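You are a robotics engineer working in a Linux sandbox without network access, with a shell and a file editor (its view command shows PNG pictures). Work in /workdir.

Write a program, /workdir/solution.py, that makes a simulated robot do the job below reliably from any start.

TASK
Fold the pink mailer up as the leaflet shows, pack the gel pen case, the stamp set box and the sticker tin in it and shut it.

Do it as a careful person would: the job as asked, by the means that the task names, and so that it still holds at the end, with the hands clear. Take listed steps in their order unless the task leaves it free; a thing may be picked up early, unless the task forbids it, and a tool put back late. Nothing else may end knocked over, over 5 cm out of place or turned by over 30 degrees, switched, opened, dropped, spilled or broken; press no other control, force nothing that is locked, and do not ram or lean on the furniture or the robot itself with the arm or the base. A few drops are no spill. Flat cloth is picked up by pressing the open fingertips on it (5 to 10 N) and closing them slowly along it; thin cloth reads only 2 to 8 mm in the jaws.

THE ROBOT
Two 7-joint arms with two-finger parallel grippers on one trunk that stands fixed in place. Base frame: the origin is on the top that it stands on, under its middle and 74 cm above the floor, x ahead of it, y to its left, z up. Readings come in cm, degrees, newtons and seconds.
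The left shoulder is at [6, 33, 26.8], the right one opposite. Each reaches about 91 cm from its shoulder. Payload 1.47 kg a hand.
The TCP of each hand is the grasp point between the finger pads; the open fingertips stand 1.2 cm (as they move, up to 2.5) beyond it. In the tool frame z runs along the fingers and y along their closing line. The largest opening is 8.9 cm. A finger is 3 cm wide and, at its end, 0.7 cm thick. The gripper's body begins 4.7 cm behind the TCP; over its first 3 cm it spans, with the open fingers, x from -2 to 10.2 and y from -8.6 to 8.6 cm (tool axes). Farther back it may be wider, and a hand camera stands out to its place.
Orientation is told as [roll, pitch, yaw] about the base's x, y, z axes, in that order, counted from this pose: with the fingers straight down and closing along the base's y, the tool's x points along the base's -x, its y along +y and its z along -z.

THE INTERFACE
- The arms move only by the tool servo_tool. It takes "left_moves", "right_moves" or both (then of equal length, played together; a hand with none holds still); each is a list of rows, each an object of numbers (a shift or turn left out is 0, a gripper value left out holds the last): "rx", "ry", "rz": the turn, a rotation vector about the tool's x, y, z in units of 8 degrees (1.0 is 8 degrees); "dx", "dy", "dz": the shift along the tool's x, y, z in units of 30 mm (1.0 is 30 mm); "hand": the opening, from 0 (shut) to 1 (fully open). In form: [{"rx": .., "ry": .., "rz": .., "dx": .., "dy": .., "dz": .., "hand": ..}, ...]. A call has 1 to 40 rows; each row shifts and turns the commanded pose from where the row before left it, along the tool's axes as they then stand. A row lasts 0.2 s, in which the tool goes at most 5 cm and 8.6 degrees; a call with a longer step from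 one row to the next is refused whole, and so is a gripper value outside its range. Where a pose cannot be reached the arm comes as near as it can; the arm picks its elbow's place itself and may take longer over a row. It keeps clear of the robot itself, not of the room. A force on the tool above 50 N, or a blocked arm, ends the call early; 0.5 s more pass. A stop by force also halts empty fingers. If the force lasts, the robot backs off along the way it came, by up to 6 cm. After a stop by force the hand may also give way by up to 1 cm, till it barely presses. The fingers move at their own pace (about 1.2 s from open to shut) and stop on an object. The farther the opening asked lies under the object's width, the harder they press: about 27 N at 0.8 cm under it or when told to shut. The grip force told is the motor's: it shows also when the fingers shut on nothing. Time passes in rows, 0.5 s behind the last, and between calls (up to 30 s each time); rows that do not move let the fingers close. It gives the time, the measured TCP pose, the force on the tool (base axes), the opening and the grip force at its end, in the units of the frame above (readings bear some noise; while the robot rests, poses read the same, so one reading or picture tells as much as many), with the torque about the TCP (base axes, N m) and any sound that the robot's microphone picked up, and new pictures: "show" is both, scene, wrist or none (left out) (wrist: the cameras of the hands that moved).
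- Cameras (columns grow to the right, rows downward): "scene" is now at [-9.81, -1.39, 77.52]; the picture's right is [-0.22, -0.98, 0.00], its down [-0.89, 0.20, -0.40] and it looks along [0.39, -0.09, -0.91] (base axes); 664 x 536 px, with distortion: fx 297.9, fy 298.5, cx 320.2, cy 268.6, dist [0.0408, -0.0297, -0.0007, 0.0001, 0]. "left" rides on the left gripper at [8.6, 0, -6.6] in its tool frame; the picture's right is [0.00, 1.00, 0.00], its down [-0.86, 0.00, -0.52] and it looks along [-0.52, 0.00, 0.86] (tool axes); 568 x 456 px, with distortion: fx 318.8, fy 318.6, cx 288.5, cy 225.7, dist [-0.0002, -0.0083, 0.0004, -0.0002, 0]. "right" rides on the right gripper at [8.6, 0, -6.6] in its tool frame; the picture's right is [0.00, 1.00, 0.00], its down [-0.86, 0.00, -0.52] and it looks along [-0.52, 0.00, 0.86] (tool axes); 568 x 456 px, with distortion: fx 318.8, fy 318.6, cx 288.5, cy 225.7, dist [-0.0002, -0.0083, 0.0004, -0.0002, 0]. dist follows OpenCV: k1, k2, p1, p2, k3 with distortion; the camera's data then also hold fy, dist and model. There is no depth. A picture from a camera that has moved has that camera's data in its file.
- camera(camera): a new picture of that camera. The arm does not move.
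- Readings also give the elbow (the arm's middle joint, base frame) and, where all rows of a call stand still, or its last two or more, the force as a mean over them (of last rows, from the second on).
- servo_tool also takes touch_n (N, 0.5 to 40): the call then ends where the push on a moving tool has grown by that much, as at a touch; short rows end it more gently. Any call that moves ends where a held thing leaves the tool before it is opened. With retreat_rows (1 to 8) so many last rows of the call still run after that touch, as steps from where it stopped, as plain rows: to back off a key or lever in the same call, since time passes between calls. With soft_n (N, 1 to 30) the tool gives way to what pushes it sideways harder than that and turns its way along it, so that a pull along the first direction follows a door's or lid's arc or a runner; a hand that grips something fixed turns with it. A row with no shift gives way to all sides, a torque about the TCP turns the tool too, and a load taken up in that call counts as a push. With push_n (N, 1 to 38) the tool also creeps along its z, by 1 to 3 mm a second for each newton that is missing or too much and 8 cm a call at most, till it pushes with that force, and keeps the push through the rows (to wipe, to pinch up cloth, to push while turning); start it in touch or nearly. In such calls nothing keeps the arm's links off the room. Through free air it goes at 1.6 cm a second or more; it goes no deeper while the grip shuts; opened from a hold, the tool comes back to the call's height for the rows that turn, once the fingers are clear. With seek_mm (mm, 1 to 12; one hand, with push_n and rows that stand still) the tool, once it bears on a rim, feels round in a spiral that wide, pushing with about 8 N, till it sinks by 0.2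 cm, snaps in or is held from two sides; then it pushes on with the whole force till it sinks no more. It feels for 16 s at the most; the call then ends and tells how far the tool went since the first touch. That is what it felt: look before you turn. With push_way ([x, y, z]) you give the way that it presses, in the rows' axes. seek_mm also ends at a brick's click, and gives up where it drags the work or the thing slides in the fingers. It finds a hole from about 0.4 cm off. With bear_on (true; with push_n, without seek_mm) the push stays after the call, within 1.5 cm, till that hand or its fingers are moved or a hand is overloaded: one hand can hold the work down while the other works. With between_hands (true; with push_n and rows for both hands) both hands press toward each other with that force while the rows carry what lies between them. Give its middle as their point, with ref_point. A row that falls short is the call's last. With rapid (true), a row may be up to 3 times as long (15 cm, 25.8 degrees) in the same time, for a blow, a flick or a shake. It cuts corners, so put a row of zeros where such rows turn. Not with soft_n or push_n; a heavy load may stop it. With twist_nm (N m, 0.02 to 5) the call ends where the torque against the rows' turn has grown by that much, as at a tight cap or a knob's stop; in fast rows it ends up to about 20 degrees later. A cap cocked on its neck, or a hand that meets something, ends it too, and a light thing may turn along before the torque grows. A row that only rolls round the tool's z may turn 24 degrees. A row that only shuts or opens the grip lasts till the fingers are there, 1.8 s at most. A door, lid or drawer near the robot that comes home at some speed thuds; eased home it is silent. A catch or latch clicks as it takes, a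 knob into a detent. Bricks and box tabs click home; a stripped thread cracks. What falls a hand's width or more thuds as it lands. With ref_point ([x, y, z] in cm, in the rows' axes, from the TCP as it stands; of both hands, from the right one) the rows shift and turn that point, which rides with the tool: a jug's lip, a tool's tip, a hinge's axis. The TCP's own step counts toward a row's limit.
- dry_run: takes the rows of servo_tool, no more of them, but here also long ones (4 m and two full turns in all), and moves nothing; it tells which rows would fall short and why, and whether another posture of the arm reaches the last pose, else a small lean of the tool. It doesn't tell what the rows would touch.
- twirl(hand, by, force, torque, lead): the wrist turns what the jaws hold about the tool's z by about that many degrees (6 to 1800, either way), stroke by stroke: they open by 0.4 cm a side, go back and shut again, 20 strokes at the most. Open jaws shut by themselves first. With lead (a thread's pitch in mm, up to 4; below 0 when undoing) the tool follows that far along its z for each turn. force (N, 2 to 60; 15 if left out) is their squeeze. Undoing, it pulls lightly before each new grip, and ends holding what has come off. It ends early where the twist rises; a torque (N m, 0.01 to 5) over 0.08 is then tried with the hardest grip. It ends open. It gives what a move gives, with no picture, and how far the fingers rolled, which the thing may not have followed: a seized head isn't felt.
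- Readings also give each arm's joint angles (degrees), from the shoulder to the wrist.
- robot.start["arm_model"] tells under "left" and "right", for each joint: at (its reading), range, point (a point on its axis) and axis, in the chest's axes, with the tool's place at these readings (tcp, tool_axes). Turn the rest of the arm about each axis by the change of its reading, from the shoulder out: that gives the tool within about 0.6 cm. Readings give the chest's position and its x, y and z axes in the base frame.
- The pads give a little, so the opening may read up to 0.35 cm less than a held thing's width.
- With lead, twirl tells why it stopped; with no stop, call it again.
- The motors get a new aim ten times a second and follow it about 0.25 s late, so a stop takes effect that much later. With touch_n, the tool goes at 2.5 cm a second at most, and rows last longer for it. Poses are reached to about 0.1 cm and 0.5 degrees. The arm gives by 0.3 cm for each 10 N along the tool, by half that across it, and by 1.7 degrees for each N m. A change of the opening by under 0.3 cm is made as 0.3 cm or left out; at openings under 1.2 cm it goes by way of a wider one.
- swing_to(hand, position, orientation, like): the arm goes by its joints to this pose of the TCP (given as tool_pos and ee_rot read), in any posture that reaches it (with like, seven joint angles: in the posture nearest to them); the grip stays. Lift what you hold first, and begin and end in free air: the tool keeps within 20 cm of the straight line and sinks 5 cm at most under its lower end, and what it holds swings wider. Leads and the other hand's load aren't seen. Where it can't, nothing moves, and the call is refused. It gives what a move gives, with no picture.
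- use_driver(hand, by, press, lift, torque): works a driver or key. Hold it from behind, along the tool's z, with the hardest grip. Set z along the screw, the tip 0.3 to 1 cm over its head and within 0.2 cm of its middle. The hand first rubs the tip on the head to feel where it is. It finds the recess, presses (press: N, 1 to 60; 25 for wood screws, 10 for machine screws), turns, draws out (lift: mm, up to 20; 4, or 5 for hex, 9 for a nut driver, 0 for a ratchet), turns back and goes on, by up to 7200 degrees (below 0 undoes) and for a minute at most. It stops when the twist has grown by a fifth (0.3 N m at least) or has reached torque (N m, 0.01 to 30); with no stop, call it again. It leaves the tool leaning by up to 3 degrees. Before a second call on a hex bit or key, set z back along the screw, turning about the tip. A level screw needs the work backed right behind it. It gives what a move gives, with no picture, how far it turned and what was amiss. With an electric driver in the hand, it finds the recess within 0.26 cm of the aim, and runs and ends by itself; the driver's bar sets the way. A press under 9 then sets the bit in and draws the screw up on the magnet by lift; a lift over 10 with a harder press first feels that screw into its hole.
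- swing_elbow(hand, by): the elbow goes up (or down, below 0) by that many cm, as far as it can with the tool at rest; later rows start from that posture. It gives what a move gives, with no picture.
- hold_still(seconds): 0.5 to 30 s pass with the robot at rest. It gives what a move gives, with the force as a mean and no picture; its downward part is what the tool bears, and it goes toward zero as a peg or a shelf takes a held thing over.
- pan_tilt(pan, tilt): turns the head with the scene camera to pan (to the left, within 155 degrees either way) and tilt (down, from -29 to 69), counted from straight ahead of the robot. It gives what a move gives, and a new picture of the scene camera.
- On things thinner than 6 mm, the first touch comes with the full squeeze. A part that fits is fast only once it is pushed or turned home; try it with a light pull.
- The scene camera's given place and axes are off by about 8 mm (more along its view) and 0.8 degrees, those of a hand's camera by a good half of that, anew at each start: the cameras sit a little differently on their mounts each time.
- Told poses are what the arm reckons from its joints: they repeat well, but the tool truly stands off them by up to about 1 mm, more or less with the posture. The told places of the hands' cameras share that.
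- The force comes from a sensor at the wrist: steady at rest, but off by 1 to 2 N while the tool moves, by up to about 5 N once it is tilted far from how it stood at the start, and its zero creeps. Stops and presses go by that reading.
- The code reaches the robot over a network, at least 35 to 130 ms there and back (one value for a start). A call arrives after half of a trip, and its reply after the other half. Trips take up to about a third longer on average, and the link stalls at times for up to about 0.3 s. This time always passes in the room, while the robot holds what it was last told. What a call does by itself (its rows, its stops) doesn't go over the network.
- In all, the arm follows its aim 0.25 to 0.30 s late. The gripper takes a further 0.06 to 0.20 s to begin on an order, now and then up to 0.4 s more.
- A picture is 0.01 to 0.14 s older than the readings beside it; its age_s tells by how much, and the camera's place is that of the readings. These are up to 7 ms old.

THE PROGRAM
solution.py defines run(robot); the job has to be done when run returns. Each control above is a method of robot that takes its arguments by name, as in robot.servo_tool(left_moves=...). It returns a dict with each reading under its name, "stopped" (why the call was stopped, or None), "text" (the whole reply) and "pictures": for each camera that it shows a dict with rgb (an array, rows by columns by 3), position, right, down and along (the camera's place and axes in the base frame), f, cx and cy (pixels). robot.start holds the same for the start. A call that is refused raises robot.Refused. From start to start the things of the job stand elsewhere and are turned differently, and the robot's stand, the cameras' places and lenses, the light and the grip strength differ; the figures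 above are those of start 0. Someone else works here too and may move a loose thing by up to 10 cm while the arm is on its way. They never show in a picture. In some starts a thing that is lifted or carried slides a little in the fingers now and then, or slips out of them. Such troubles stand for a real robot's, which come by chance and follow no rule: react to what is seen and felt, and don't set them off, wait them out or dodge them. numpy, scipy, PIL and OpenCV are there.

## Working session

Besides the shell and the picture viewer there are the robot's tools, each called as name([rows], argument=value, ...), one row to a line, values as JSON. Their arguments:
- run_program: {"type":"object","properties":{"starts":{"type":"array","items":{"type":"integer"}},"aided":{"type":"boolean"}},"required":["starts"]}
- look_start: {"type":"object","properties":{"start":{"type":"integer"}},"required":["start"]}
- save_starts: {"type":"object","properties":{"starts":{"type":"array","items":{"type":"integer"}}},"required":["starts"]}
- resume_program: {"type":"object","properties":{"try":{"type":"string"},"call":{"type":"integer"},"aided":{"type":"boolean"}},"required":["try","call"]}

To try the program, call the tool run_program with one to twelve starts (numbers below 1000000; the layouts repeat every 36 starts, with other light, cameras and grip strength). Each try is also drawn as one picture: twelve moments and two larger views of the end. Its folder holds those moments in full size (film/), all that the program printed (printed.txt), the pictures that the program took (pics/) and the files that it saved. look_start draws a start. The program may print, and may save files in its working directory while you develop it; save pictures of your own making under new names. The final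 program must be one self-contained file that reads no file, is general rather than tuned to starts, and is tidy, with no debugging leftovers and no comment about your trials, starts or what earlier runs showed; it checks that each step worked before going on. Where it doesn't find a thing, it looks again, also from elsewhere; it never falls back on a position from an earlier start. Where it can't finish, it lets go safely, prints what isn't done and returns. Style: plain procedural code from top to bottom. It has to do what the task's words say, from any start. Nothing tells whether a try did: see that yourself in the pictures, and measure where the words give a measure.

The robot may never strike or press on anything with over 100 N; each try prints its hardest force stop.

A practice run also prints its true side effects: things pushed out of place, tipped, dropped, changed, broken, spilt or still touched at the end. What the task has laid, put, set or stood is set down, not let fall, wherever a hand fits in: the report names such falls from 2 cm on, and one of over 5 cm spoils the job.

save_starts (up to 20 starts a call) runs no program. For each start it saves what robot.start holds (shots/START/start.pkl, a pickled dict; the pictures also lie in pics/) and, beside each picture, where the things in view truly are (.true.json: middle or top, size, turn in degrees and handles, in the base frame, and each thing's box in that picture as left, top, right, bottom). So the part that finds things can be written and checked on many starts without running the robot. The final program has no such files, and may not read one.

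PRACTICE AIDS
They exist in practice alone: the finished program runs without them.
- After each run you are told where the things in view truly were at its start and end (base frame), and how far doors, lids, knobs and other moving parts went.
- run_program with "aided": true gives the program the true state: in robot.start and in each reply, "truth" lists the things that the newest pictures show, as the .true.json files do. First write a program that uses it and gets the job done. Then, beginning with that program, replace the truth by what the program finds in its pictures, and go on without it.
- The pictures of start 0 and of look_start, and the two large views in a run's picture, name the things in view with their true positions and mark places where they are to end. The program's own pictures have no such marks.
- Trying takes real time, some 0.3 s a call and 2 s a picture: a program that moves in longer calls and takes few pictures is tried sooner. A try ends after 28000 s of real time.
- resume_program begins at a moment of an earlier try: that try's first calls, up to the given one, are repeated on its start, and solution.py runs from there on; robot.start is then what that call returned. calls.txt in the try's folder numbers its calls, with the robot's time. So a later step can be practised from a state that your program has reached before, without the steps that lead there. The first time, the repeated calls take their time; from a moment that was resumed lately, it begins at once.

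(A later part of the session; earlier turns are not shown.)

run_program(starts=[447,457,463,464,465,466,467,468,469,470,472,473], aided=true)

```text
start 447: the program ran to its end; ended at 554 s after 296 calls; force stops 0; side effects: none; picture: runs/110_start447/film.png
truly, at the start (base frame, cm): pink mailer middle [23.7, -18.7, 0.2], turned 76.0 degrees; gel pen case middle [29.1, 40.9, 1.4], turned 3.0 degrees; pink mailer inside top [23.3, -18.6, 0.3], turned 76.0 degrees; stamp set box middle [29.5, 32.4, 1.5], turned 3.0 degrees; sticker tin middle [30.0, 23.9, 1.4], turned 3.0 degrees; order board middle [29.5, 32.4, 0.3], turned 3.0 degrees; pink mailer right front ear middle [35.2, -9.4, 0.2], turned to -0.0 degrees (shut 90.0, open 0.0); burnisher middle [36.5, 64.0, 1.2], turned 94.0 degrees; pink mailer front wall middle [32.5, -20.9, 0.2], turned to 0.0 degrees (shut 90.0, open 0.0); pink mailer right inner wall middle [28.5, 1.0, 0.2], turned to 0.0 degrees (shut 90.0, open 0.0); pink mailer right wall top middle [27.7, -2.5, 0.2], turned to 0.0 degrees (shut 90.0, open 0.0); pink mailer right outer wall middle [26.8, -6.1, 0.2], turned to -0.0 degrees (shut 90.0, open 0.0); pink mailer left front ear middle [29.5, -32.3, 0.2], turned to -0.0 degrees (shut 90.0, open 0.0)
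truly, at the end (base frame, cm): pink mailer middle [38.9, -21.0, 0.2], turned 89.0 degrees; gel pen case middle [40.1, -20.9, 1.1], turned -90.0 degrees; pink mailer inside top [38.5, -21.0, 0.3], turned 89.0 degrees; stamp set box middle [39.5, -21.2, 2.8], turned -91.0 degrees; sticker tin middle [39.0, -21.6, 4.4], turned 89.0 degrees; pink mailer right wall top middle [39.1, -11.7, 6.9], turned to 87.4 degrees (shut 90.0, open 0.0); pink mailer right lid wing middle [38.8, -12.8, 4.3], turned to 95.9 degrees (shut 90.0, open 0.0); pink mailer lid middle [38.7, -21.0, 6.7], turned to 91.5 degrees (shut 90.0, open 0.0); pink mailer right inner wall middle [39.1, -12.1, 3.6], turned to 92.0 degrees (shut 90.0, open 0.0); pink mailer right outer wall middle [39.1, -11.4, 3.5], turned to 89.6 degrees (shut 90.0, open 0.0); pink mailer left wall top middle [38.8, -30.2, 6.9], turned to 88.5 degrees (shut 90.0, open 0.0); pink mailer tuck flap middle [44.3, -21.1, 3.6], turned to 88.1 degrees (shut 90.0, open 0.0); pink mailer front wall middle [44.6, -21.1, 3.5], turned to 90.5 degrees (shut 90.0, open 0.0); pink mailer back wall middle [33.2, -20.9, 3.5], turned to 89.6 degrees (shut 90.0, open 0.0); pink mailer left outer wall middle [38.8, -30.6, 3.5], turned to 89.6 degrees (shut 90.0, open 0.0); pink mailer left lid wing middle [38.6, -29.1, 4.3], turned to 98.2 degrees (shut 90.0, open 0.0)
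truly, parts that move: pink mailer right front ear turns from 90 (shut) to 0 (open) degrees: -0 at the start, -0 to 165.4 on the way, 89.5 at the end; pink mailer front wall turns from 90 (shut) to 0 (open) degrees: 0 at the start, -43.9 to 90.9 on the way, 90.5 at the end; pink mailer right inner wall turns from 90 (shut) to 0 (open) degrees: 0 at the start, 0 to 108.8 on the way, 92 at the end; pink mailer right wall top turns from 90 (shut) to 0 (open) degrees: 0 at the start, 0 to 89.6 on the way, 87.4 at the end; pink mailer right outer wall turns from 90 (shut) to 0 (open) degrees: -0 at the start, -1.4 to 90.4 on the way, 89.6 at the end; pink mailer left front ear turns from 90 (shut) to 0 (open) degrees: -0 at the start, -0 to 165 on the way, 89.5 at the end; pink mailer left wall top turns from 90 (shut) to 0 (open) degrees: 0 at the start, -0.1 to 89.9 on the way, 88.5 at the end; pink mailer left inner wall turns from 90 (shut) to 0 (open) degrees: 0 at the start, 0 to 109.5 on the way, 90.9 at the end
Done: the mailer is folded, packed and shut.

start 457: the program ran to its end; ended at 515 s after 288 calls; force stops 0; side effects: none; picture: runs/110_start457/film.png
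truly, at the start (base frame, cm): pink mailer middle [31.4, -20.0, 0.2], turned 94.0 degrees; gel pen case middle [14.9, 6.6, 1.4], turned 123.0 degrees; pink mailer inside top [31.0, -20.0, 0.3], turned 94.0 degrees; stamp set box middle [22.0, 11.2, 1.5], turned 123.0 degrees; sticker tin middle [29.1, 15.9, 1.4], turned 123.0 degrees; pink mailer left front ear middle [41.1, -31.2, 0.2], turned to -0.0 degrees (shut 90.0, open 0.0); pink mailer right front ear middle [39.5, -7.6, 0.2], turned to -0.0 degrees (shut 90.0, open 0.0); pink mailer right inner wall middle [30.0, 0.2, 0.2], turned to 0.0 degrees (shut 90.0, open 0.0); pink mailer right wall top middle [30.3, -3.4, 0.2], turned to 0.0 degrees (shut 90.0, open 0.0); pink mailer right outer wall middle [30.5, -7.1, 0.2], turned to -0.0 degrees (shut 90.0, open 0.0); pink mailer front wall middle [40.4, -19.4, 0.2], turned to 0.0 degrees (shut 90.0, open 0.0); pink mailer left outer wall middle [32.2, -32.9, 0.2], turned to -0.0 degrees (shut 90.0, open 0.0); pink mailer left wall top middle [32.5, -36.6, 0.2], turned to 0.0 degrees (shut 90.0, open 0.0); order board middle [22.0, 11.2, 0.3], turned 123.0 degrees; pink mailer left inner wall middle [32.7, -40.2, 0.2], turned to 0.0 degrees (shut 90.0, open 0.0); pink mailer right back ear middle [21.6, -8.8, 0.2], turned to 0.0 degrees (shut 90.0, open 0.0)
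truly, at the end (base frame, cm): pink mailer middle [39.2, -20.3, 0.2], turned 89.0 degrees; gel pen case middle [40.4, -20.6, 1.1], turned 89.0 degrees; pink mailer inside top [38.8, -20.3, 0.3], turned 89.0 degrees; stamp set box middle [39.7, -20.3, 2.8], turned 87.0 degrees; sticker tin middle [39.2, -20.2, 4.4], turned 88.0 degrees; pink mailer right wall top middle [39.4, -11.1, 6.9], turned to 86.5 degrees (shut 90.0, open 0.0); pink mailer right lid wing middle [39.2, -12.0, 4.2], turned to 93.7 degrees (shut 90.0, open 0.0); pink mailer right inner wall middle [39.4, -11.4, 3.6], turned to 92.8 degrees (shut 90.0, open 0.0); pink mailer right outer wall middle [39.4, -10.7, 3.5], turned to 89.6 degrees (shut 90.0, open 0.0); pink mailer lid middle [39.1, -20.3, 6.7], turned to 91.5 degrees (shut 90.0, open 0.0); pink mailer tuck flap middle [44.6, -20.5, 3.6], turned to 88.1 degrees (shut 90.0, open 0.0); pink mailer front wall middle [44.9, -20.5, 3.5], turned to 90.4 degrees (shut 90.0, open 0.0); pink mailer left wall top middle [39.0, -29.6, 6.9], turned to 90.7 degrees (shut 90.0, open 0.0); pink mailer back wall middle [33.5, -20.2, 3.5], turned to 89.9 degrees (shut 90.0, open 0.0); pink mailer left outer wall middle [39.0, -29.9, 3.5], turned to 89.6 degrees (shut 90.0, open 0.0); pink mailer left lid wing middle [38.8, -28.4, 4.3], turned to 99.5 degrees (shut 90.0, open 0.0)
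truly, parts that move: pink mailer left front ear turns from 90 (shut) to 0 (open) degrees: -0 at the start, -0 to 166.5 on the way, 89.5 at the end; pink mailer right front ear turns from 90 (shut) to 0 (open) degrees: -0 at the start, -0 to 165.2 on the way, 89.5 at the end; pink mailer right inner wall turns from 90 (shut) to 0 (open) degrees: 0 at the start, 0 to 109.4 on the way, 92.8 at the end; pink mailer right wall top turns from 90 (shut) to 0 (open) degrees: 0 at the start, 0 to 88.7 on the way, 86.5 at the end; pink mailer right outer wall turns from 90 (shut) to 0 (open) degrees: -0 at the start, -0.7 to 90.4 on the way, 89.6 at the end; pink mailer front wall turns from 90 (shut) to 0 (open) degrees: 0 at the start, -42.9 to 90.9 on the way, 90.4 at the end; pink mailer left outer wall turns from 90 (shut) to 0 (open) degrees: -0 at the start, -2.2 to 90 on the way, 89.6 at the end; pink mailer left wall top turns from 90 (shut) to 0 (open) degrees: 0 at the start, 0 to 92.3 on the way, 90.7 at the end
Done: the mailer is folded, packed and shut.

start 463: the program ran to its end; ended at 535 s after 297 calls; force stops 0; side effects: none; picture: runs/110_start463/film.png
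truly, at the start (base frame, cm): pink mailer middle [34.3, -25.3, 0.2], turned 60.0 degrees; gel pen case middle [27.1, 26.0, 1.4], turned 12.0 degrees; pink mailer inside top [33.9, -25.1, 0.3], turned 60.0 degrees; stamp set box middle [28.8, 17.7, 1.5], turned 12.0 degrees; sticker tin middle [30.6, 9.4, 1.4], turned 12.0 degrees; pink mailer front wall middle [42.1, -29.9, 0.2], turned to 0.0 degrees (shut 90.0, open 0.0); order board middle [28.8, 17.7, 0.3], turned 12.0 degrees; pink mailer right inner wall middle [44.4, -7.8, 0.2], turned to 0.0 degrees (shut 90.0, open 0.0); pink mailer right front ear middle [47.9, -19.6, 0.2], turned to -0.0 degrees (shut 90.0, open 0.0); pink mailer left front ear middle [36.1, -40.0, 0.2], turned to -0.0 degrees (shut 90.0, open 0.0); pink mailer right wall top middle [42.6, -10.9, 0.2], turned to 0.0 degrees (shut 90.0, open 0.0); pink mailer right back ear middle [32.4, -10.6, 0.2], turned to 0.0 degrees (shut 90.0, open 0.0); pink mailer right outer wall middle [40.8, -14.1, 0.2], turned to -0.0 degrees (shut 90.0, open 0.0); pink mailer right lid wing middle [24.1, -6.8, 0.2], turned to 0.0 degrees (shut 90.0, open 0.0); pink mailer left outer wall middle [27.8, -36.5, 0.2], turned to -0.0 degrees (shut 90.0, open 0.0); pink mailer left wall top middle [25.9, -39.7, 0.2], turned to 0.0 degrees (shut 90.0, open 0.0)
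truly, at the end (base frame, cm): pink mailer middle [43.0, -23.5, 0.2], turned 84.0 degrees; gel pen case middle [44.0, -23.5, 1.1], turned 85.0 degrees; stamp set box middle [43.4, -23.3, 2.8], turned 85.0 degrees; sticker tin middle [42.9, -23.4, 4.4], turned 84.0 degrees; pink mailer right wall top middle [43.9, -14.3, 6.9], turned to 87.4 degrees (shut 90.0, open 0.0); pink mailer right lid wing middle [43.6, -15.4, 4.3], turned to 96.3 degrees (shut 90.0, open 0.0); pink mailer right inner wall middle [43.9, -14.7, 3.6], turned to 92.0 degrees (shut 90.0, open 0.0); pink mailer right outer wall middle [43.9, -14.0, 3.5], turned to 89.6 degrees (shut 90.0, open 0.0); pink mailer lid middle [42.8, -23.5, 6.8], turned to 91.3 degrees (shut 90.0, open 0.0); pink mailer tuck flap middle [48.3, -24.1, 3.7], turned to 88.3 degrees (shut 90.0, open 0.0); pink mailer back wall middle [37.2, -23.0, 3.5], turned to 89.5 degrees (shut 90.0, open 0.0); pink mailer left wall top middle [42.0, -32.8, 6.9], turned to 86.1 degrees (shut 90.0, open 0.0); pink mailer front wall middle [48.7, -24.1, 3.5], turned to 90.3 degrees (shut 90.0, open 0.0); pink mailer left outer wall middle [42.0, -33.1, 3.5], turned to 89.6 degrees (shut 90.0, open 0.0); pink mailer left lid wing middle [41.9, -31.5, 4.3], turned to 99.3 degrees (shut 90.0, open 0.0); pink mailer left inner wall middle [42.1, -32.4, 3.6], turned to 93.2 degrees (shut 90.0, open 0.0)
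truly, parts that move: pink mailer front wall turns from 90 (shut) to 0 (open) degrees: 0 at the start, -42.8 to 91 on the way, 90.3 at the end; pink mailer right inner wall turns from 90 (shut) to 0 (open) degrees: 0 at the start, 0 to 105.3 on the way, 92 at the end; pink mailer right front ear turns from 90 (shut) to 0 (open) degrees: -0 at the start, -0 to 163.6 on the way, 89.5 at the end; pink mailer left front ear turns from 90 (shut) to 0 (open) degrees: -0 at the start, -0 to 161.8 on the way, 89.5 at the end; pink mailer right wall top turns from 90 (shut) to 0 (open) degrees: 0 at the start, 0 to 89.3 on the way, 87.4 at the end; pink mailer right back ear turns from 90 (shut) to 0 (open) degrees: 0 at the start, 0 to 164.1 on the way, 89.5 at the end; pink mailer right outer wall turns from 90 (shut) to 0 (open) degrees: -0 at the start, -0.5 to 90.4 on the way, 89.6 at the end; pink mailer right lid wing turns from 90 (shut) to 0 (open) degrees: 0 at the start, -0.1 to 165.7 on the way, 96.3 at the end
Done: the mailer is folded, packed and shut.

start 464: the program ran to its end; ended at 563 s after 327 calls; force stops 0; side effects: none; picture: runs/110_start464/film.png
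truly, at the start (base frame, cm): pink mailer middle [39.6, -24.5, 0.2], turned 89.0 degrees; gel pen case middle [22.2, -2.8, 1.4], turned -179.0 degrees; pink mailer inside top [39.2, -24.5, 0.3], turned 89.0 degrees; stamp set box middle [22.0, 5.7, 1.5], turned -179.0 degrees; sticker tin middle [21.8, 14.2, 1.4], turned -179.0 degrees; pink mailer left front ear middle [48.2, -36.6, 0.2], turned to -0.0 degrees (shut 90.0, open 0.0); pink mailer left outer wall middle [39.3, -37.5, 0.2], turned to -0.0 degrees (shut 90.0, open 0.0); pink mailer left wall top middle [39.2, -41.2, 0.2], turned to 0.0 degrees (shut 90.0, open 0.0); pink mailer front wall middle [48.6, -24.8, 0.2], turned to -0.0 degrees (shut 90.0, open 0.0); pink mailer left inner wall middle [39.1, -44.8, 0.2], turned to 0.0 degrees (shut 90.0, open 0.0); pink mailer left back ear middle [30.3, -36.1, 0.2], turned to 0.0 degrees (shut 90.0, open 0.0); pink mailer back wall middle [30.5, -24.3, 0.2], turned to -0.0 degrees (shut 90.0, open 0.0); pink mailer right front ear middle [48.8, -13.0, 0.2], turned to -0.0 degrees (shut 90.0, open 0.0); pink mailer right outer wall middle [39.9, -11.6, 0.2], turned to -0.0 degrees (shut 90.0, open 0.0); pink mailer left lid wing middle [21.3, -35.0, 0.2], turned to 0.0 degrees (shut 90.0, open 0.0); pink mailer right inner wall middle [40.1, -4.3, 0.2], turned to 0.0 degrees (shut 90.0, open 0.0)
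truly, at the end (base frame, cm): pink mailer middle [42.7, -26.4, 0.2], turned 91.0 degrees; pink mailer inside top [42.3, -26.4, 0.3], turned 91.0 degrees; stamp set box middle [43.2, -26.5, 2.8], turned -89.0 degrees; sticker tin middle [42.7, -26.6, 4.4], turned -89.0 degrees; pink mailer right wall top middle [42.5, -17.1, 6.8], turned to 91.0 degrees (shut 90.0, open 0.0); pink mailer right lid wing middle [42.2, -18.1, 4.3], turned to 93.7 degrees (shut 90.0, open 0.0); pink mailer right outer wall middle [42.5, -16.8, 3.5], turned to 89.6 degrees (shut 90.0, open 0.0); pink mailer right inner wall middle [42.5, -17.5, 3.5], turned to 88.4 degrees (shut 90.0, open 0.0); pink mailer lid middle [42.5, -26.4, 6.8], turned to 91.3 degrees (shut 90.0, open 0.0); pink mailer tuck flap middle [48.1, -26.3, 3.7], turned to 88.3 degrees (shut 90.0, open 0.0); pink mailer back wall middle [36.9, -26.5, 3.5], turned to 89.4 degrees (shut 90.0, open 0.0); pink mailer front wall middle [48.4, -26.3, 3.5], turned to 90.5 degrees (shut 90.0, open 0.0); pink mailer left wall top middle [42.9, -35.7, 6.9], turned to 86.4 degrees (shut 90.0, open 0.0); pink mailer left outer wall middle [42.9, -36.0, 3.5], turned to 89.6 degrees (shut 90.0, open 0.0); pink mailer left lid wing middle [42.6, -34.5, 4.3], turned to 98.4 degrees (shut 90.0, open 0.0); pink mailer left inner wall middle [42.9, -35.3, 3.6], turned to 93.0 degrees (shut 90.0, open 0.0)
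truly, parts that move: pink mailer left front ear turns from 90 (shut) to 0 (open) degrees: -0 at the start, -0 to 166.2 on the way, 89.5 at the end; pink mailer left outer wall turns from 90 (shut) to 0 (open) degrees: -0 at the start, -1.5 to 90 on the way, 89.6 at the end; pink mailer left wall top turns from 90 (shut) to 0 (open) degrees: 0 at the start, 0 to 87.6 on the way, 86.4 at the end; pink mailer front wall turns from 90 (shut) to 0 (open) degrees: -0 at the start, -44.3 to 91.9 on the way, 90.5 at the end; pink mailer left inner wall turns from 90 (shut) to 0 (open) degrees: 0 at the start, -0.1 to 108.8 on the way, 93 at the end; pink mailer left back ear turns from 90 (shut) to 0 (open) degrees: 0 at the start, -0.6 to 160.9 on the way, 89.5 at the end; pink mailer back wall turns from 90 (shut) to 0 (open) degrees: -0 at the start, -0 to 137.2 on the way, 89.4 at the end; pink mailer right front ear turns from 90 (shut) to 0 (open) degrees: -0 at the start, -0 to 164.4 on the way, 89.5 at the end
Done: the mailer is folded, packed and shut.

start 465: the program ran to its end; ended at 553 s after 308 calls; force stops 0; side effects: none; picture: runs/110_start465/film.png
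truly, at the start (base frame, cm): pink mailer middle [25.3, -24.3, 0.2], turned 54.0 degrees; gel pen case middle [25.0, 10.6, 1.4], turned 163.0 degrees; pink mailer inside top [25.0, -24.0, 0.3], turned 54.0 degrees; stamp set box middle [27.6, 18.7, 1.5], turned 163.0 degrees; sticker tin middle [30.1, 26.8, 1.4], turned 163.0 degrees; pink mailer right front ear middle [39.5, -19.9, 0.2], turned to -0.0 degrees (shut 90.0, open 0.0); pink mailer right outer wall middle [32.8, -13.7, 0.2], turned to -0.0 degrees (shut 90.0, open 0.0); pink mailer right wall top middle [35.0, -10.7, 0.2], turned to 0.0 degrees (shut 90.0, open 0.0); pink mailer front wall middle [32.7, -29.5, 0.2], turned to 0.0 degrees (shut 90.0, open 0.0); pink mailer right inner wall middle [37.1, -7.8, 0.2], turned to 0.0 degrees (shut 90.0, open 0.0); pink mailer right back ear middle [24.9, -9.4, 0.2], turned to 0.0 degrees (shut 90.0, open 0.0); pink mailer back wall middle [17.9, -19.0, 0.2], turned to -0.0 degrees (shut 90.0, open 0.0); pink mailer left front ear middle [25.7, -39.1, 0.2], turned to -0.0 degrees (shut 90.0, open 0.0); order board middle [27.6, 18.7, 0.3], turned 163.0 degrees; pink mailer left outer wall middle [17.8, -34.8, 0.2], turned to -0.0 degrees (shut 90.0, open 0.0); pink mailer right lid wing middle [17.0, -4.9, 0.2], turned to 0.0 degrees (shut 90.0, open 0.0)
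truly, at the end (base frame, cm): pink mailer middle [42.8, -23.7, 0.2], turned 89.0 degrees; gel pen case middle [43.9, -23.6, 1.1], turned 89.0 degrees; pink mailer inside top [42.4, -23.7, 0.3], turned 89.0 degrees; stamp set box middle [43.4, -23.8, 2.8], turned 88.0 degrees; sticker tin middle [43.0, -23.8, 4.4], turned -92.0 degrees; pink mailer right wall top middle [43.0, -14.4, 6.9], turned to 86.9 degrees (shut 90.0, open 0.0); pink mailer right lid wing middle [42.7, -15.5, 4.2], turned to 95.3 degrees (shut 90.0, open 0.0); pink mailer lid middle [42.6, -23.7, 6.7], turned to 91.5 degrees (shut 90.0, open 0.0); pink mailer right inner wall middle [43.0, -14.8, 3.6], turned to 92.5 degrees (shut 90.0, open 0.0); pink mailer right outer wall middle [43.0, -14.1, 3.5], turned to 89.6 degrees (shut 90.0, open 0.0); pink mailer left wall top middle [42.6, -33.0, 6.9], turned to 87.5 degrees (shut 90.0, open 0.0); pink mailer tuck flap middle [48.2, -23.8, 3.6], turned to 88.1 degrees (shut 90.0, open 0.0); pink mailer front wall middle [48.5, -23.8, 3.5], turned to 90.4 degrees (shut 90.0, open 0.0); pink mailer back wall middle [37.1, -23.6, 3.5], turned to 90.0 degrees (shut 90.0, open 0.0); pink mailer left outer wall middle [42.6, -33.3, 3.5], turned to 89.6 degrees (shut 90.0, open 0.0); pink mailer left lid wing middle [42.4, -31.9, 4.2], turned to 96.6 degrees (shut 90.0, open 0.0)
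truly, parts that move: pink mailer right front ear turns from 90 (shut) to 0 (open) degrees: -0 at the start, -0 to 163.9 on the way, 89.5 at the end; pink mailer right outer wall turns from 90 (shut) to 0 (open) degrees: -0 at the start, -0.5 to 90.4 on the way, 89.6 at the end; pink mailer right wall top turns from 90 (shut) to 0 (open) degrees: 0 at the start, 0 to 88.8 on the way, 86.9 at the end; pink mailer front wall turns from 90 (shut) to 0 (open) degrees: 0 at the start, -43.1 to 91.1 on the way, 90.4 at the end; pink mailer right inner wall turns from 90 (shut) to 0 (open) degrees: 0 at the start, 0 to 109.1 on the way, 92.5 at the end; pink mailer right back ear turns from 90 (shut) to 0 (open) degrees: 0 at the start, 0 to 161.1 on the way, 89.5 at the end; pink mailer back wall turns from 90 (shut) to 0 (open) degrees: -0 at the start, -0 to 137.1 on the way, 90 at the end; pink mailer left front ear turns from 90 (shut) to 0 (open) degrees: -0 at the start, -0 to 163.1 on the way, 89.5 at the end
Done: the mailer is folded, packed and shut.

start 466: the program ran to its end; ended at 622 s after 339 calls; force stops 0; side effects: none; picture: runs/110_start466/film.png
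truly, at the start (base frame, cm): pink mailer middle [29.5, -20.0, 0.2], turned 65.0 degrees; gel pen case middle [31.5, 32.4, 1.4], turned -9.0 degrees; pink mailer inside top [29.2, -19.8, 0.3], turned 65.0 degrees; stamp set box middle [30.2, 24.0, 1.5], turned -9.0 degrees; sticker tin middle [28.9, 15.5, 1.4], turned -9.0 degrees; pink mailer right front ear middle [42.6, -13.0, 0.2], turned to -0.0 degrees (shut 90.0, open 0.0); pink mailer right outer wall middle [34.9, -8.2, 0.2], turned to -0.0 degrees (shut 90.0, open 0.0); pink mailer right wall top middle [36.5, -4.9, 0.2], turned to 0.0 degrees (shut 90.0, open 0.0); pink mailer right inner wall middle [38.0, -1.6, 0.2], turned to 0.0 degrees (shut 90.0, open 0.0); pink mailer front wall middle [37.8, -23.8, 0.2], turned to 0.0 degrees (shut 90.0, open 0.0); pink mailer right back ear middle [26.3, -5.5, 0.2], turned to 0.0 degrees (shut 90.0, open 0.0); order board middle [30.2, 24.0, 0.3], turned -9.0 degrees; pink mailer back wall middle [21.3, -16.2, 0.2], turned to -0.0 degrees (shut 90.0, open 0.0); pink mailer left front ear middle [32.8, -34.4, 0.2], turned to -0.0 degrees (shut 90.0, open 0.0); pink mailer right lid wing middle [17.7, -2.5, 0.2], turned to 0.0 degrees (shut 90.0, open 0.0); pink mailer left outer wall middle [24.1, -31.8, 0.2], turned to -0.0 degrees (shut 90.0, open 0.0)
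truly, at the end (base frame, cm): pink mailer middle [38.2, -20.7, 0.2], turned 90.0 degrees; gel pen case middle [39.4, -20.7, 1.1], turned -90.0 degrees; pink mailer inside top [37.8, -20.7, 0.3], turned 90.0 degrees; stamp set box middle [38.7, -20.8, 2.8], turned 90.0 degrees; sticker tin middle [38.1, -20.6, 4.4], turned -90.0 degrees; pink mailer right wall top middle [38.3, -11.4, 6.9], turned to 87.7 degrees (shut 90.0, open 0.0); pink mailer right lid wing middle [38.0, -12.4, 4.3], turned to 95.2 degrees (shut 90.0, open 0.0); pink mailer lid middle [38.0, -20.7, 6.8], turned to 91.3 degrees (shut 90.0, open 0.0); pink mailer right inner wall middle [38.3, -11.8, 3.6], turned to 91.7 degrees (shut 90.0, open 0.0); pink mailer right outer wall middle [38.3, -11.1, 3.5], turned to 89.6 degrees (shut 90.0, open 0.0); pink mailer left wall top middle [38.1, -29.9, 6.9], turned to 90.3 degrees (shut 90.0, open 0.0); pink mailer tuck flap middle [43.6, -20.7, 3.7], turned to 88.2 degrees (shut 90.0, open 0.0); pink mailer back wall middle [32.4, -20.6, 3.5], turned to 89.5 degrees (shut 90.0, open 0.0); pink mailer front wall middle [44.0, -20.7, 3.5], turned to 90.3 degrees (shut 90.0, open 0.0); pink mailer left outer wall middle [38.1, -30.3, 3.5], turned to 89.6 degrees (shut 90.0, open 0.0); pink mailer left lid wing middle [37.9, -28.7, 4.3], turned to 99.0 degrees (shut 90.0, open 0.0)
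truly, parts that move: pink mailer right front ear turns from 90 (shut) to 0 (open) degrees: -0 at the start, -0 to 162.6 on the way, 89.5 at the end; pink mailer right outer wall turns from 90 (shut) to 0 (open) degrees: -0 at the start, -0.5 to 90.4 on the way, 89.6 at the end; pink mailer right wall top turns from 90 (shut) to 0 (open) degrees: 0 at the start, 0 to 89.5 on the way, 87.7 at the end; pink mailer right inner wall turns from 90 (shut) to 0 (open) degrees: 0 at the start, 0 to 108 on the way, 91.7 at the end; pink mailer front wall turns from 90 (shut) to 0 (open) degrees: 0 at the start, -43.9 to 91.1 on the way, 90.3 at the end; pink mailer right back ear turns from 90 (shut) to 0 (open) degrees: 0 at the start, 0 to 159.4 on the way, 89.5 at the end; pink mailer back wall turns from 90 (shut) to 0 (open) degrees: -0 at the start, -0 to 137.3 on the way, 89.5 at the end; pink mailer left front ear turns from 90 (shut) to 0 (open) degrees: -0 at the start, -0 to 165.3 on the way, 89.5 at the end
Done: the mailer is folded, packed and shut.

start 467: the program ran to its end; ended at 538 s after 296 calls; force stops 0; side effects: none; picture: runs/110_start467/film.png
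truly, at the start (base frame, cm): pink mailer middle [24.8, -29.5, 0.2], turned 105.0 degrees; gel pen case middle [30.4, 24.0, 1.4], turned -26.0 degrees; pink mailer inside top [24.4, -29.6, 0.3], turned 105.0 degrees; stamp set box middle [26.8, 16.3, 1.5], turned -26.0 degrees; sticker tin middle [23.1, 8.6, 1.4], turned -26.0 degrees; pink mailer front wall middle [33.5, -27.2, 0.2], turned to 0.0 degrees (shut 90.0, open 0.0); order board middle [26.8, 16.3, 0.3], turned -26.0 degrees; pink mailer left front ear middle [36.4, -38.6, 0.2], turned to -0.0 degrees (shut 90.0, open 0.0); pink mailer right front ear middle [30.4, -15.8, 0.2], turned to -0.0 degrees (shut 90.0, open 0.0); pink mailer left outer wall middle [28.1, -42.0, 0.2], turned to -0.0 degrees (shut 90.0, open 0.0); pink mailer left wall top middle [29.0, -45.6, 0.2], turned to 0.0 degrees (shut 90.0, open 0.0); pink mailer right outer wall middle [21.5, -17.0, 0.2], turned to -0.0 degrees (shut 90.0, open 0.0); pink mailer left inner wall middle [29.9, -49.1, 0.2], turned to 0.0 degrees (shut 90.0, open 0.0); pink mailer right inner wall middle [19.6, -9.9, 0.2], turned to 0.0 degrees (shut 90.0, open 0.0); pink mailer back wall middle [15.9, -31.8, 0.2], turned to -0.0 degrees (shut 90.0, open 0.0); pink mailer right wall top middle [20.5, -13.4, 0.2], turned to 0.0 degrees (shut 90.0, open 0.0)
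truly, at the end (base frame, cm): pink mailer middle [38.6, -25.3, 0.2], turned 89.0 degrees; stamp set box middle [39.1, -25.2, 2.8], turned -90.0 degrees; sticker tin middle [38.6, -25.0, 4.4], turned -91.0 degrees; pink mailer right wall top middle [38.7, -16.0, 6.9], turned to 86.0 degrees (shut 90.0, open 0.0); pink mailer right lid wing middle [38.5, -17.1, 4.2], turned to 95.3 degrees (shut 90.0, open 0.0); pink mailer lid middle [38.4, -25.3, 6.7], turned to 91.5 degrees (shut 90.0, open 0.0); pink mailer right inner wall middle [38.7, -16.4, 3.6], turned to 93.3 degrees (shut 90.0, open 0.0); pink mailer right outer wall middle [38.7, -15.7, 3.5], turned to 89.6 degrees (shut 90.0, open 0.0); pink mailer left wall top middle [38.4, -34.6, 6.9], turned to 90.4 degrees (shut 90.0, open 0.0); pink mailer tuck flap middle [44.0, -25.4, 3.5], turned to 88.1 degrees (shut 90.0, open 0.0); pink mailer back wall middle [32.8, -25.2, 3.5], turned to 90.2 degrees (shut 90.0, open 0.0); pink mailer front wall middle [44.3, -25.4, 3.5], turned to 90.1 degrees (shut 90.0, open 0.0); pink mailer left outer wall middle [38.4, -34.9, 3.5], turned to 89.6 degrees (shut 90.0, open 0.0); pink mailer left lid wing middle [38.2, -33.3, 4.2], turned to 99.3 degrees (shut 90.0, open 0.0); pink mailer left inner wall middle [38.4, -34.2, 3.6], turned to 89.0 degrees (shut 90.0, open 0.0); pink mailer left back ear middle [35.2, -34.5, 3.4], turned to 89.5 degrees (shut 90.0, open 0.0)
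truly, parts that move: pink mailer front wall turns from 90 (shut) to 0 (open) degrees: 0 at the start, -43.1 to 91.1 on the way, 90.1 at the end; pink mailer left front ear turns from 90 (shut) to 0 (open) degrees: -0 at the start, -0 to 166.1 on the way, 89.5 at the end; pink mailer right front ear turns from 90 (shut) to 0 (open) degrees: -0 at the start, -0 to 164.1 on the way, 89.5 at the end; pink mailer left outer wall turns from 90 (shut) to 0 (open) degrees: -0 at the start, -1.1 to 90 on the way, 89.6 at the end; pink mailer left wall top turns from 90 (shut) to 0 (open) degrees: 0 at the start, 0 to 92.2 on the way, 90.4 at the end; pink mailer right outer wall turns from 90 (shut) to 0 (open) degrees: -0 at the start, -1.6 to 90.4 on the way, 89.6 at the end; pink mailer left inner wall turns from 90 (shut) to 0 (open) degrees: 0 at the start, 0 to 109.3 on the way, 89 at the end; pink mailer right inner wall turns from 90 (shut) to 0 (open) degrees: 0 at the start, 0 to 108.9 on the way, 93.3 at the end
Done: the mailer is folded, packed and shut.

start 468: the program ran to its end; ended at 552 s after 300 calls; force stops 0; side effects: none; picture: runs/110_start468/film.png
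truly, at the start (base frame, cm): pink mailer middle [28.9, -28.5, 0.2], turned 125.0 degrees; gel pen case middle [19.2, 17.6, 1.4], turned 33.0 degrees; pink mailer inside top [28.6, -28.7, 0.3], turned 125.0 degrees; stamp set box middle [23.9, 10.5, 1.5], turned 33.0 degrees; sticker tin middle [28.6, 3.4, 1.4], turned 33.0 degrees; pink mailer left inner wall middle [40.5, -45.1, 0.2], turned to 0.0 degrees (shut 90.0, open 0.0); pink mailer left wall top middle [38.4, -42.1, 0.2], turned to 0.0 degrees (shut 90.0, open 0.0); pink mailer left outer wall middle [36.3, -39.1, 0.2], turned to -0.0 degrees (shut 90.0, open 0.0); pink mailer left front ear middle [43.0, -33.0, 0.2], turned to -0.0 degrees (shut 90.0, open 0.0); pink mailer left back ear middle [28.3, -43.3, 0.2], turned to 0.0 degrees (shut 90.0, open 0.0); pink mailer front wall middle [36.4, -23.3, 0.2], turned to 0.0 degrees (shut 90.0, open 0.0); pink mailer back wall middle [21.4, -33.7, 0.2], turned to -0.0 degrees (shut 90.0, open 0.0); order board middle [23.9, 10.5, 0.3], turned 33.0 degrees; pink mailer right front ear middle [29.5, -13.7, 0.2], turned to -0.0 degrees (shut 90.0, open 0.0); pink mailer lid middle [14.1, -38.8, 0.2], turned to -0.0 degrees (shut 90.0, open 0.0); pink mailer right inner wall middle [17.3, -11.9, 0.2], turned to 0.0 degrees (shut 90.0, open 0.0)
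truly, at the end (base frame, cm): pink mailer middle [43.9, -26.5, 0.2], turned 91.0 degrees; stamp set box middle [45.1, -26.4, 2.8], turned 92.0 degrees; sticker tin middle [43.9, -26.4, 4.4], turned 91.0 degrees; pink mailer right wall top middle [43.7, -17.2, 6.9], turned to 87.3 degrees (shut 90.0, open 0.0); pink mailer right lid wing middle [43.5, -18.3, 4.3], turned to 96.0 degrees (shut 90.0, open 0.0); pink mailer right inner wall middle [43.7, -17.6, 3.6], turned to 92.1 degrees (shut 90.0, open 0.0); pink mailer right outer wall middle [43.7, -16.9, 3.5], turned to 89.6 degrees (shut 90.0, open 0.0); pink mailer lid middle [43.7, -26.5, 6.8], turned to 91.3 degrees (shut 90.0, open 0.0); pink mailer tuck flap middle [49.3, -26.4, 3.7], turned to 88.3 degrees (shut 90.0, open 0.0); pink mailer back wall middle [38.1, -26.6, 3.5], turned to 89.5 degrees (shut 90.0, open 0.0); pink mailer front wall middle [49.6, -26.3, 3.5], turned to 90.5 degrees (shut 90.0, open 0.0); pink mailer left wall top middle [44.1, -35.7, 6.9], turned to 88.5 degrees (shut 90.0, open 0.0); pink mailer left outer wall middle [44.1, -36.1, 3.5], turned to 89.6 degrees (shut 90.0, open 0.0); pink mailer left lid wing middle [43.8, -34.5, 4.3], turned to 98.6 degrees (shut 90.0, open 0.0); pink mailer left inner wall middle [44.1, -35.3, 3.6], turned to 90.9 degrees (shut 90.0, open 0.0); pink mailer left front ear middle [47.2, -35.7, 3.3], turned to 89.5 degrees (shut 90.0, open 0.0)
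truly, parts that move: pink mailer left inner wall turns from 90 (shut) to 0 (open) degrees: 0 at the start, 0 to 109.2 on the way, 90.9 at the end; pink mailer left wall top turns from 90 (shut) to 0 (open) degrees: 0 at the start, 0 to 89.7 on the way, 88.5 at the end; pink mailer left outer wall turns from 90 (shut) to 0 (open) degrees: -0 at the start, -1.8 to 90 on the way, 89.6 at the end; pink mailer left front ear turns from 90 (shut) to 0 (open) degrees: -0 at the start, -0 to 164.9 on the way, 89.5 at the end; pink mailer left back ear turns from 90 (shut) to 0 (open) degrees: 0 at the start, -0.4 to 157.2 on the way, 89.5 at the end; pink mailer front wall turns from 90 (shut) to 0 (open) degrees: 0 at the start, -42.8 to 91.1 on the way, 90.5 at the end; pink mailer back wall turns from 90 (shut) to 0 (open) degrees: -0 at the start, -0 to 137.2 on the way, 89.5 at the end; pink mailer right front ear turns from 90 (shut) to 0 (open) degrees: -0 at the start, -0 to 162.4 on the way, 89.5 at the end
Done: the mailer is folded, packed and shut.

start 469: the program ran to its end; ended at 552 s after 289 calls; force stops 0; side effects: none; picture: runs/110_start469/film.png
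truly, at the start (base frame, cm): pink mailer middle [34.3, -18.9, 0.2], turned 84.0 degrees; gel pen case middle [21.3, 22.8, 1.4], turned 74.0 degrees; pink mailer inside top [33.9, -18.9, 0.3], turned 84.0 degrees; stamp set box middle [29.5, 20.4, 1.5], turned 74.0 degrees; sticker tin middle [37.6, 18.1, 1.4], turned 74.0 degrees; order board middle [29.5, 20.4, 0.3], turned 74.0 degrees; pink mailer right inner wall middle [36.6, 1.2, 0.2], turned to 0.0 degrees (shut 90.0, open 0.0); pink mailer right wall top middle [36.2, -2.4, 0.2], turned to 0.0 degrees (shut 90.0, open 0.0); pink mailer front wall middle [43.3, -19.9, 0.2], turned to 0.0 degrees (shut 90.0, open 0.0); pink mailer right outer wall middle [35.8, -6.0, 0.2], turned to -0.0 degrees (shut 90.0, open 0.0); pink mailer back wall middle [25.2, -17.9, 0.2], turned to -0.0 degrees (shut 90.0, open 0.0); pink mailer right front ear middle [44.5, -8.2, 0.2], turned to -0.0 degrees (shut 90.0, open 0.0); pink mailer right back ear middle [26.7, -6.2, 0.2], turned to 0.0 degrees (shut 90.0, open 0.0); pink mailer left outer wall middle [32.8, -31.8, 0.2], turned to -0.0 degrees (shut 90.0, open 0.0); pink mailer left front ear middle [41.9, -31.6, 0.2], turned to -0.0 degrees (shut 90.0, open 0.0); pink mailer left back ear middle [24.1, -29.6, 0.2], turned to 0.0 degrees (shut 90.0, open 0.0)
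truly, at the end (base frame, cm): pink mailer middle [42.3, -19.2, 0.2], turned 87.0 degrees; pink mailer inside top [41.9, -19.2, 0.3], turned 87.0 degrees; stamp set box middle [43.2, -19.5, 2.8], turned 87.0 degrees; sticker tin middle [42.3, -19.2, 4.4], turned 86.0 degrees; pink mailer right wall top middle [42.9, -9.9, 6.9], turned to 86.1 degrees (shut 90.0, open 0.0); pink mailer right lid wing middle [42.6, -11.0, 4.4], turned to 95.3 degrees (shut 90.0, open 0.0); pink mailer right inner wall middle [42.9, -10.3, 3.6], turned to 93.3 degrees (shut 90.0, open 0.0); pink mailer right outer wall middle [42.9, -9.6, 3.5], turned to 89.6 degrees (shut 90.0, open 0.0); pink mailer lid middle [42.1, -19.2, 6.9], turned to 90.5 degrees (shut 90.0, open 0.0); pink mailer tuck flap middle [47.7, -19.5, 3.9], turned to 89.1 degrees (shut 90.0, open 0.0); pink mailer back wall middle [36.5, -18.8, 3.5], turned to 89.4 degrees (shut 90.0, open 0.0); pink mailer front wall middle [48.0, -19.5, 3.5], turned to 90.4 degrees (shut 90.0, open 0.0); pink mailer left wall top middle [41.8, -28.4, 6.9], turned to 85.6 degrees (shut 90.0, open 0.0); pink mailer left outer wall middle [41.7, -28.8, 3.5], turned to 89.6 degrees (shut 90.0, open 0.0); pink mailer left lid wing middle [41.6, -27.2, 4.4], turned to 99.8 degrees (shut 90.0, open 0.0); pink mailer left inner wall middle [41.8, -28.1, 3.6], turned to 93.8 degrees (shut 90.0, open 0.0)
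truly, parts that move: pink mailer right inner wall turns from 90 (shut) to 0 (open) degrees: 0 at the start, 0 to 107.9 on the way, 93.3 at the end; pink mailer right wall top turns from 90 (shut) to 0 (open) degrees: 0 at the start, 0 to 88 on the way, 86.1 at the end; pink mailer front wall turns from 90 (shut) to 0 (open) degrees: 0 at the start, -43.1 to 90.9 on the way, 90.4 at the end; pink mailer right outer wall turns from 90 (shut) to 0 (open) degrees: -0 at the start, -0.7 to 90.4 on the way, 89.6 at the end; pink mailer back wall turns from 90 (shut) to 0 (open) degrees: -0 at the start, -0 to 137 on the way, 89.4 at the end; pink mailer right front ear turns from 90 (shut) to 0 (open) degrees: -0 at the start, -0 to 163.7 on the way, 89.5 at the end; pink mailer right back ear turns from 90 (shut) to 0 (open) degrees: 0 at the start, 0 to 161.6 on the way, 89.5 at the end; pink mailer left outer wall turns from 90 (shut) to 0 (open) degrees: -0 at the start, -2 to 90.3 on the way, 89.6 at the end
Done: the mailer is folded, packed and shut.

start 470: the program ran to its end; ended at 576 s after 303 calls; force stops 0; side effects: none; picture: runs/110_start470/film.png
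truly, at the start (base frame, cm): pink mailer middle [29.5, -10.8, 0.2], turned 125.0 degrees; gel pen case middle [21.9, 25.5, 1.4], turned 91.0 degrees; pink mailer inside top [29.2, -11.0, 0.3], turned 125.0 degrees; stamp set box middle [30.4, 25.7, 1.5], turned 91.0 degrees; sticker tin middle [38.9, 25.8, 1.4], turned 91.0 degrees; order board middle [30.4, 25.7, 0.3], turned 91.0 degrees; pink mailer front wall middle [37.0, -5.6, 0.2], turned to 0.0 degrees (shut 90.0, open 0.0); pink mailer left front ear middle [43.7, -15.3, 0.2], turned to -0.0 degrees (shut 90.0, open 0.0); pink mailer left outer wall middle [37.0, -21.4, 0.2], turned to -0.0 degrees (shut 90.0, open 0.0); pink mailer left wall top middle [39.1, -24.4, 0.2], turned to 0.0 degrees (shut 90.0, open 0.0); pink mailer right front ear middle [30.1, 4.0, 0.2], turned to -0.0 degrees (shut 90.0, open 0.0); pink mailer back wall middle [22.1, -16.1, 0.2], turned to -0.0 degrees (shut 90.0, open 0.0); pink mailer left inner wall middle [41.2, -27.4, 0.2], turned to 0.0 degrees (shut 90.0, open 0.0); pink mailer right outer wall middle [22.1, -0.2, 0.2], turned to -0.0 degrees (shut 90.0, open 0.0); pink mailer left back ear middle [29.0, -25.6, 0.2], turned to 0.0 degrees (shut 90.0, open 0.0); pink mailer right wall top middle [20.0, 2.8, 0.2], turned to 0.0 degrees (shut 90.0, open 0.0)
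truly, at the end (base frame, cm): pink mailer middle [41.8, -14.0, 0.2], turned 88.0 degrees; pink mailer inside top [41.4, -13.9, 0.3], turned 88.0 degrees; stamp set box middle [42.5, -14.1, 2.8], turned 88.0 degrees; sticker tin middle [41.8, -13.8, 4.4], turned -92.0 degrees; pink mailer right wall top middle [42.0, -4.7, 6.9], turned to 87.4 degrees (shut 90.0, open 0.0); pink mailer right lid wing middle [41.8, -5.7, 4.3], turned to 94.8 degrees (shut 90.0, open 0.0); pink mailer right inner wall middle [42.0, -5.1, 3.6], turned to 91.9 degrees (shut 90.0, open 0.0); pink mailer right outer wall middle [42.0, -4.4, 3.5], turned to 89.6 degrees (shut 90.0, open 0.0); pink mailer lid middle [41.6, -14.0, 6.8], turned to 91.4 degrees (shut 90.0, open 0.0); pink mailer tuck flap middle [47.2, -14.1, 3.6], turned to 88.1 degrees (shut 90.0, open 0.0); pink mailer left wall top middle [41.5, -23.2, 6.9], turned to 88.4 degrees (shut 90.0, open 0.0); pink mailer back wall middle [36.0, -13.8, 3.5], turned to 89.6 degrees (shut 90.0, open 0.0); pink mailer front wall middle [47.5, -14.1, 3.5], turned to 90.2 degrees (shut 90.0, open 0.0); pink mailer left outer wall middle [41.5, -23.6, 3.5], turned to 89.6 degrees (shut 90.0, open 0.0); pink mailer left lid wing middle [41.3, -22.0, 4.3], turned to 99.7 degrees (shut 90.0, open 0.0); pink mailer left inner wall middle [41.5, -22.8, 3.6], turned to 91.0 degrees (shut 90.0, open 0.0)
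truly, parts that move: pink mailer front wall turns from 90 (shut) to 0 (open) degrees: 0 at the start, -42.1 to 91.1 on the way, 90.2 at the end; pink mailer left front ear turns from 90 (shut) to 0 (open) degrees: -0 at the start, -0 to 164.3 on the way, 89.5 at the end; pink mailer left outer wall turns from 90 (shut) to 0 (open) degrees: -0 at the start, -1.3 to 90.4 on the way, 89.6 at the end; pink mailer left wall top turns from 90 (shut) to 0 (open) degrees: 0 at the start, 0 to 90.6 on the way, 88.4 at the end; pink mailer right front ear turns from 90 (shut) to 0 (open) degrees: -0 at the start, -0 to 163.4 on the way, 89.5 at the end; pink mailer back wall turns from 90 (shut) to 0 (open) degrees: -0 at the start, -0 to 136.8 on the way, 89.6 at the end; pink mailer left inner wall turns from 90 (shut) to 0 (open) degrees: 0 at the start, 0 to 106.2 on the way, 91 at the end; pink mailer right outer wall turns from 90 (shut) to 0 (open) degrees: -0 at the start, -0.7 to 90.4 on the way, 89.6 at the end
Done: the mailer is folded, packed and shut.

start 472: the program ran to its end; ended at 528 s after 295 calls; force stops 0; side effects: none; picture: runs/110_start472/film.png
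truly, at the start (base frame, cm): pink mailer middle [26.1, -29.5, 0.2], turned 94.0 degrees; gel pen case middle [18.4, 18.7, 1.4], turned 37.0 degrees; pink mailer inside top [25.7, -29.6, 0.3], turned 94.0 degrees; stamp set box middle [23.5, 11.9, 1.5], turned 37.0 degrees; sticker tin middle [28.5, 5.0, 1.4], turned 37.0 degrees; pink mailer left front ear middle [35.9, -40.6, 0.2], turned to -0.0 degrees (shut 90.0, open 0.0); order board middle [23.5, 11.9, 0.3], turned 37.0 degrees; pink mailer left wall top middle [27.4, -46.1, 0.2], turned to 0.0 degrees (shut 90.0, open 0.0); pink mailer left inner wall middle [27.6, -49.7, 0.2], turned to 0.0 degrees (shut 90.0, open 0.0); pink mailer left outer wall middle [27.1, -42.4, 0.2], turned to -0.0 degrees (shut 90.0, open 0.0); pink mailer right front ear middle [34.1, -17.1, 0.2], turned to -0.0 degrees (shut 90.0, open 0.0); pink mailer right inner wall middle [24.5, -9.3, 0.2], turned to 0.0 degrees (shut 90.0, open 0.0); pink mailer front wall middle [35.1, -28.8, 0.2], turned to 0.0 degrees (shut 90.0, open 0.0); pink mailer right wall top middle [24.8, -12.9, 0.2], turned to 0.0 degrees (shut 90.0, open 0.0); pink mailer right outer wall middle [25.1, -16.6, 0.2], turned to -0.0 degrees (shut 90.0, open 0.0); pink mailer back wall middle [17.0, -30.2, 0.2], turned to -0.0 degrees (shut 90.0, open 0.0)
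truly, at the end (base frame, cm): pink mailer middle [37.9, -27.3, 0.2], turned 89.0 degrees; gel pen case middle [39.0, -27.2, 1.1], turned -90.0 degrees; stamp set box middle [38.4, -27.2, 2.8], turned -90.0 degrees; sticker tin middle [37.7, -27.0, 4.4], turned -90.0 degrees; pink mailer right wall top middle [38.0, -18.0, 6.9], turned to 83.3 degrees (shut 90.0, open 0.0); pink mailer right lid wing middle [37.7, -19.0, 4.3], turned to 94.6 degrees (shut 90.0, open 0.0); pink mailer right inner wall middle [38.0, -18.4, 3.6], turned to 96.1 degrees (shut 90.0, open 0.0); pink mailer right outer wall middle [38.0, -17.7, 3.5], turned to 89.6 degrees (shut 90.0, open 0.0); pink mailer lid middle [37.7, -27.3, 6.7], turned to 91.5 degrees (shut 90.0, open 0.0); pink mailer tuck flap middle [43.3, -27.3, 3.6], turned to 88.1 degrees (shut 90.0, open 0.0); pink mailer front wall middle [43.6, -27.3, 3.5], turned to 90.5 degrees (shut 90.0, open 0.0); pink mailer back wall middle [32.1, -27.2, 3.5], turned to 89.7 degrees (shut 90.0, open 0.0); pink mailer left wall top middle [37.8, -36.5, 6.9], turned to 86.4 degrees (shut 90.0, open 0.0); pink mailer left outer wall middle [37.8, -36.9, 3.5], turned to 89.6 degrees (shut 90.0, open 0.0); pink mailer left lid wing middle [37.6, -35.4, 4.3], turned to 97.0 degrees (shut 90.0, open 0.0); pink mailer left inner wall middle [37.8, -36.2, 3.6], turned to 93.0 degrees (shut 90.0, open 0.0)
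truly, parts that move: pink mailer left front ear turns from 90 (shut) to 0 (open) degrees: -0 at the start, -0 to 162.3 on the way, 89.5 at the end; pink mailer left wall top turns from 90 (shut) to 0 (open) degrees: 0 at the start, 0 to 87.1 on the way, 86.4 at the end; pink mailer left inner wall turns from 90 (shut) to 0 (open) degrees: 0 at the start, 0 to 109.2 on the way, 93 at the end; pink mailer left outer wall turns from 90 (shut) to 0 (open) degrees: -0 at the start, -1.9 to 90 on the way, 89.6 at the end; pink mailer right front ear turns from 90 (shut) to 0 (open) degrees: -0 at the start, -0 to 163.2 on the way, 89.5 at the end; pink mailer right inner wall turns from 90 (shut) to 0 (open) degrees: 0 at the start, 0 to 108.8 on the way, 96.1 at the end; pink mailer front wall turns from 90 (shut) to 0 (open) degrees: 0 at the start, -42.9 to 91.1 on the way, 90.5 at the end; pink mailer right wall top turns from 90 (shut) to 0 (open) degrees: 0 at the start, 0 to 83.4 on the way, 83.3 at the end
Done: the mailer is folded, packed and shut.

start 473: the program ran to its end; ended at 572 s after 308 calls; force stops 0; side effects: none; picture: runs/110_start473/film.png
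truly, at the start (base frame, cm): pink mailer middle [29.5, -32.2, 0.2], turned 113.0 degrees; gel pen case middle [14.0, 14.5, 1.4], turned 64.0 degrees; pink mailer inside top [29.1, -32.3, 0.3], turned 113.0 degrees; stamp set box middle [21.6, 10.7, 1.5], turned 64.0 degrees; sticker tin middle [29.2, 7.0, 1.4], turned 64.0 degrees; pink mailer left wall top middle [35.9, -47.5, 0.2], turned to 0.0 degrees (shut 90.0, open 0.0); pink mailer left outer wall middle [34.4, -44.1, 0.2], turned to -0.0 degrees (shut 90.0, open 0.0); pink mailer left inner wall middle [37.3, -50.9, 0.2], turned to 0.0 degrees (shut 90.0, open 0.0); pink mailer left front ear middle [42.3, -39.6, 0.2], turned to -0.0 degrees (shut 90.0, open 0.0); pink mailer left back ear middle [25.7, -46.5, 0.2], turned to 0.0 degrees (shut 90.0, open 0.0); pink mailer front wall middle [37.8, -28.7, 0.2], turned to 0.0 degrees (shut 90.0, open 0.0); pink mailer right front ear middle [33.2, -17.8, 0.2], turned to -0.0 degrees (shut 90.0, open 0.0); pink mailer back wall middle [21.1, -35.7, 0.2], turned to -0.0 degrees (shut 90.0, open 0.0); order board middle [21.6, 10.7, 0.3], turned 64.0 degrees; pink mailer right inner wall middle [21.7, -13.5, 0.2], turned to 0.0 degrees (shut 90.0, open 0.0); pink mailer right wall top middle [23.1, -16.8, 0.2], turned to 0.0 degrees (shut 90.0, open 0.0)
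truly, at the end (base frame, cm): pink mailer middle [43.6, -29.6, 0.2], turned 86.0 degrees; pink mailer inside top [43.2, -29.5, 0.3], turned 86.0 degrees; stamp set box middle [44.5, -30.0, 2.8], turned 85.0 degrees; sticker tin middle [43.9, -29.8, 4.4], turned 85.0 degrees; pink mailer right wall top middle [44.3, -20.3, 6.9], turned to 88.5 degrees (shut 90.0, open 0.0); pink mailer right lid wing middle [44.0, -21.4, 4.3], turned to 95.7 degrees (shut 90.0, open 0.0); pink mailer lid middle [43.4, -29.6, 6.8], turned to 91.4 degrees (shut 90.0, open 0.0); pink mailer right outer wall middle [44.3, -20.0, 3.5], turned to 89.6 degrees (shut 90.0, open 0.0); pink mailer right inner wall middle [44.3, -20.7, 3.6], turned to 90.8 degrees (shut 90.0, open 0.0); pink mailer left wall top middle [42.9, -38.8, 6.9], turned to 85.8 degrees (shut 90.0, open 0.0); pink mailer tuck flap middle [49.0, -30.0, 3.7], turned to 88.1 degrees (shut 90.0, open 0.0); pink mailer front wall middle [49.3, -30.0, 3.5], turned to 90.3 degrees (shut 90.0, open 0.0); pink mailer back wall middle [37.8, -29.1, 3.5], turned to 89.6 degrees (shut 90.0, open 0.0); pink mailer left outer wall middle [42.9, -39.2, 3.5], turned to 89.6 degrees (shut 90.0, open 0.0); pink mailer left lid wing middle [42.8, -37.6, 4.3], turned to 98.4 degrees (shut 90.0, open 0.0); pink mailer left inner wall middle [42.9, -38.4, 3.6], turned to 93.6 degrees (shut 90.0, open 0.0)
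truly, parts that move: pink mailer left wall top turns from 90 (shut) to 0 (open) degrees: 0 at the start, 0 to 86.8 on the way, 85.8 at the end; pink mailer left outer wall turns from 90 (shut) to 0 (open) degrees: -0 at the start, -1.9 to 90 on the way, 89.6 at the end; pink mailer left inner wall turns from 90 (shut) to 0 (open) degrees: 0 at the start, 0 to 109.6 on the way, 93.6 at the end; pink mailer left front ear turns from 90 (shut) to 0 (open) degrees: -0 at the start, -0 to 165.1 on the way, 89.5 at the end; pink mailer left back ear turns from 90 (shut) to 0 (open) degrees: 0 at the start, -0.6 to 157 on the way, 89.5 at the end; pink mailer front wall turns from 90 (shut) to 0 (open) degrees: 0 at the start, -43.3 to 91 on the way, 90.3 at the end; pink mailer right front ear turns from 90 (shut) to 0 (open) degrees: -0 at the start, -0 to 164.4 on the way, 89.5 at the end; pink mailer back wall turns from 90 (shut) to 0 (open) degrees: -0 at the start, -0 to 137 on the way, 89.6 at the end
Done: the mailer is folded, packed and shut.
```

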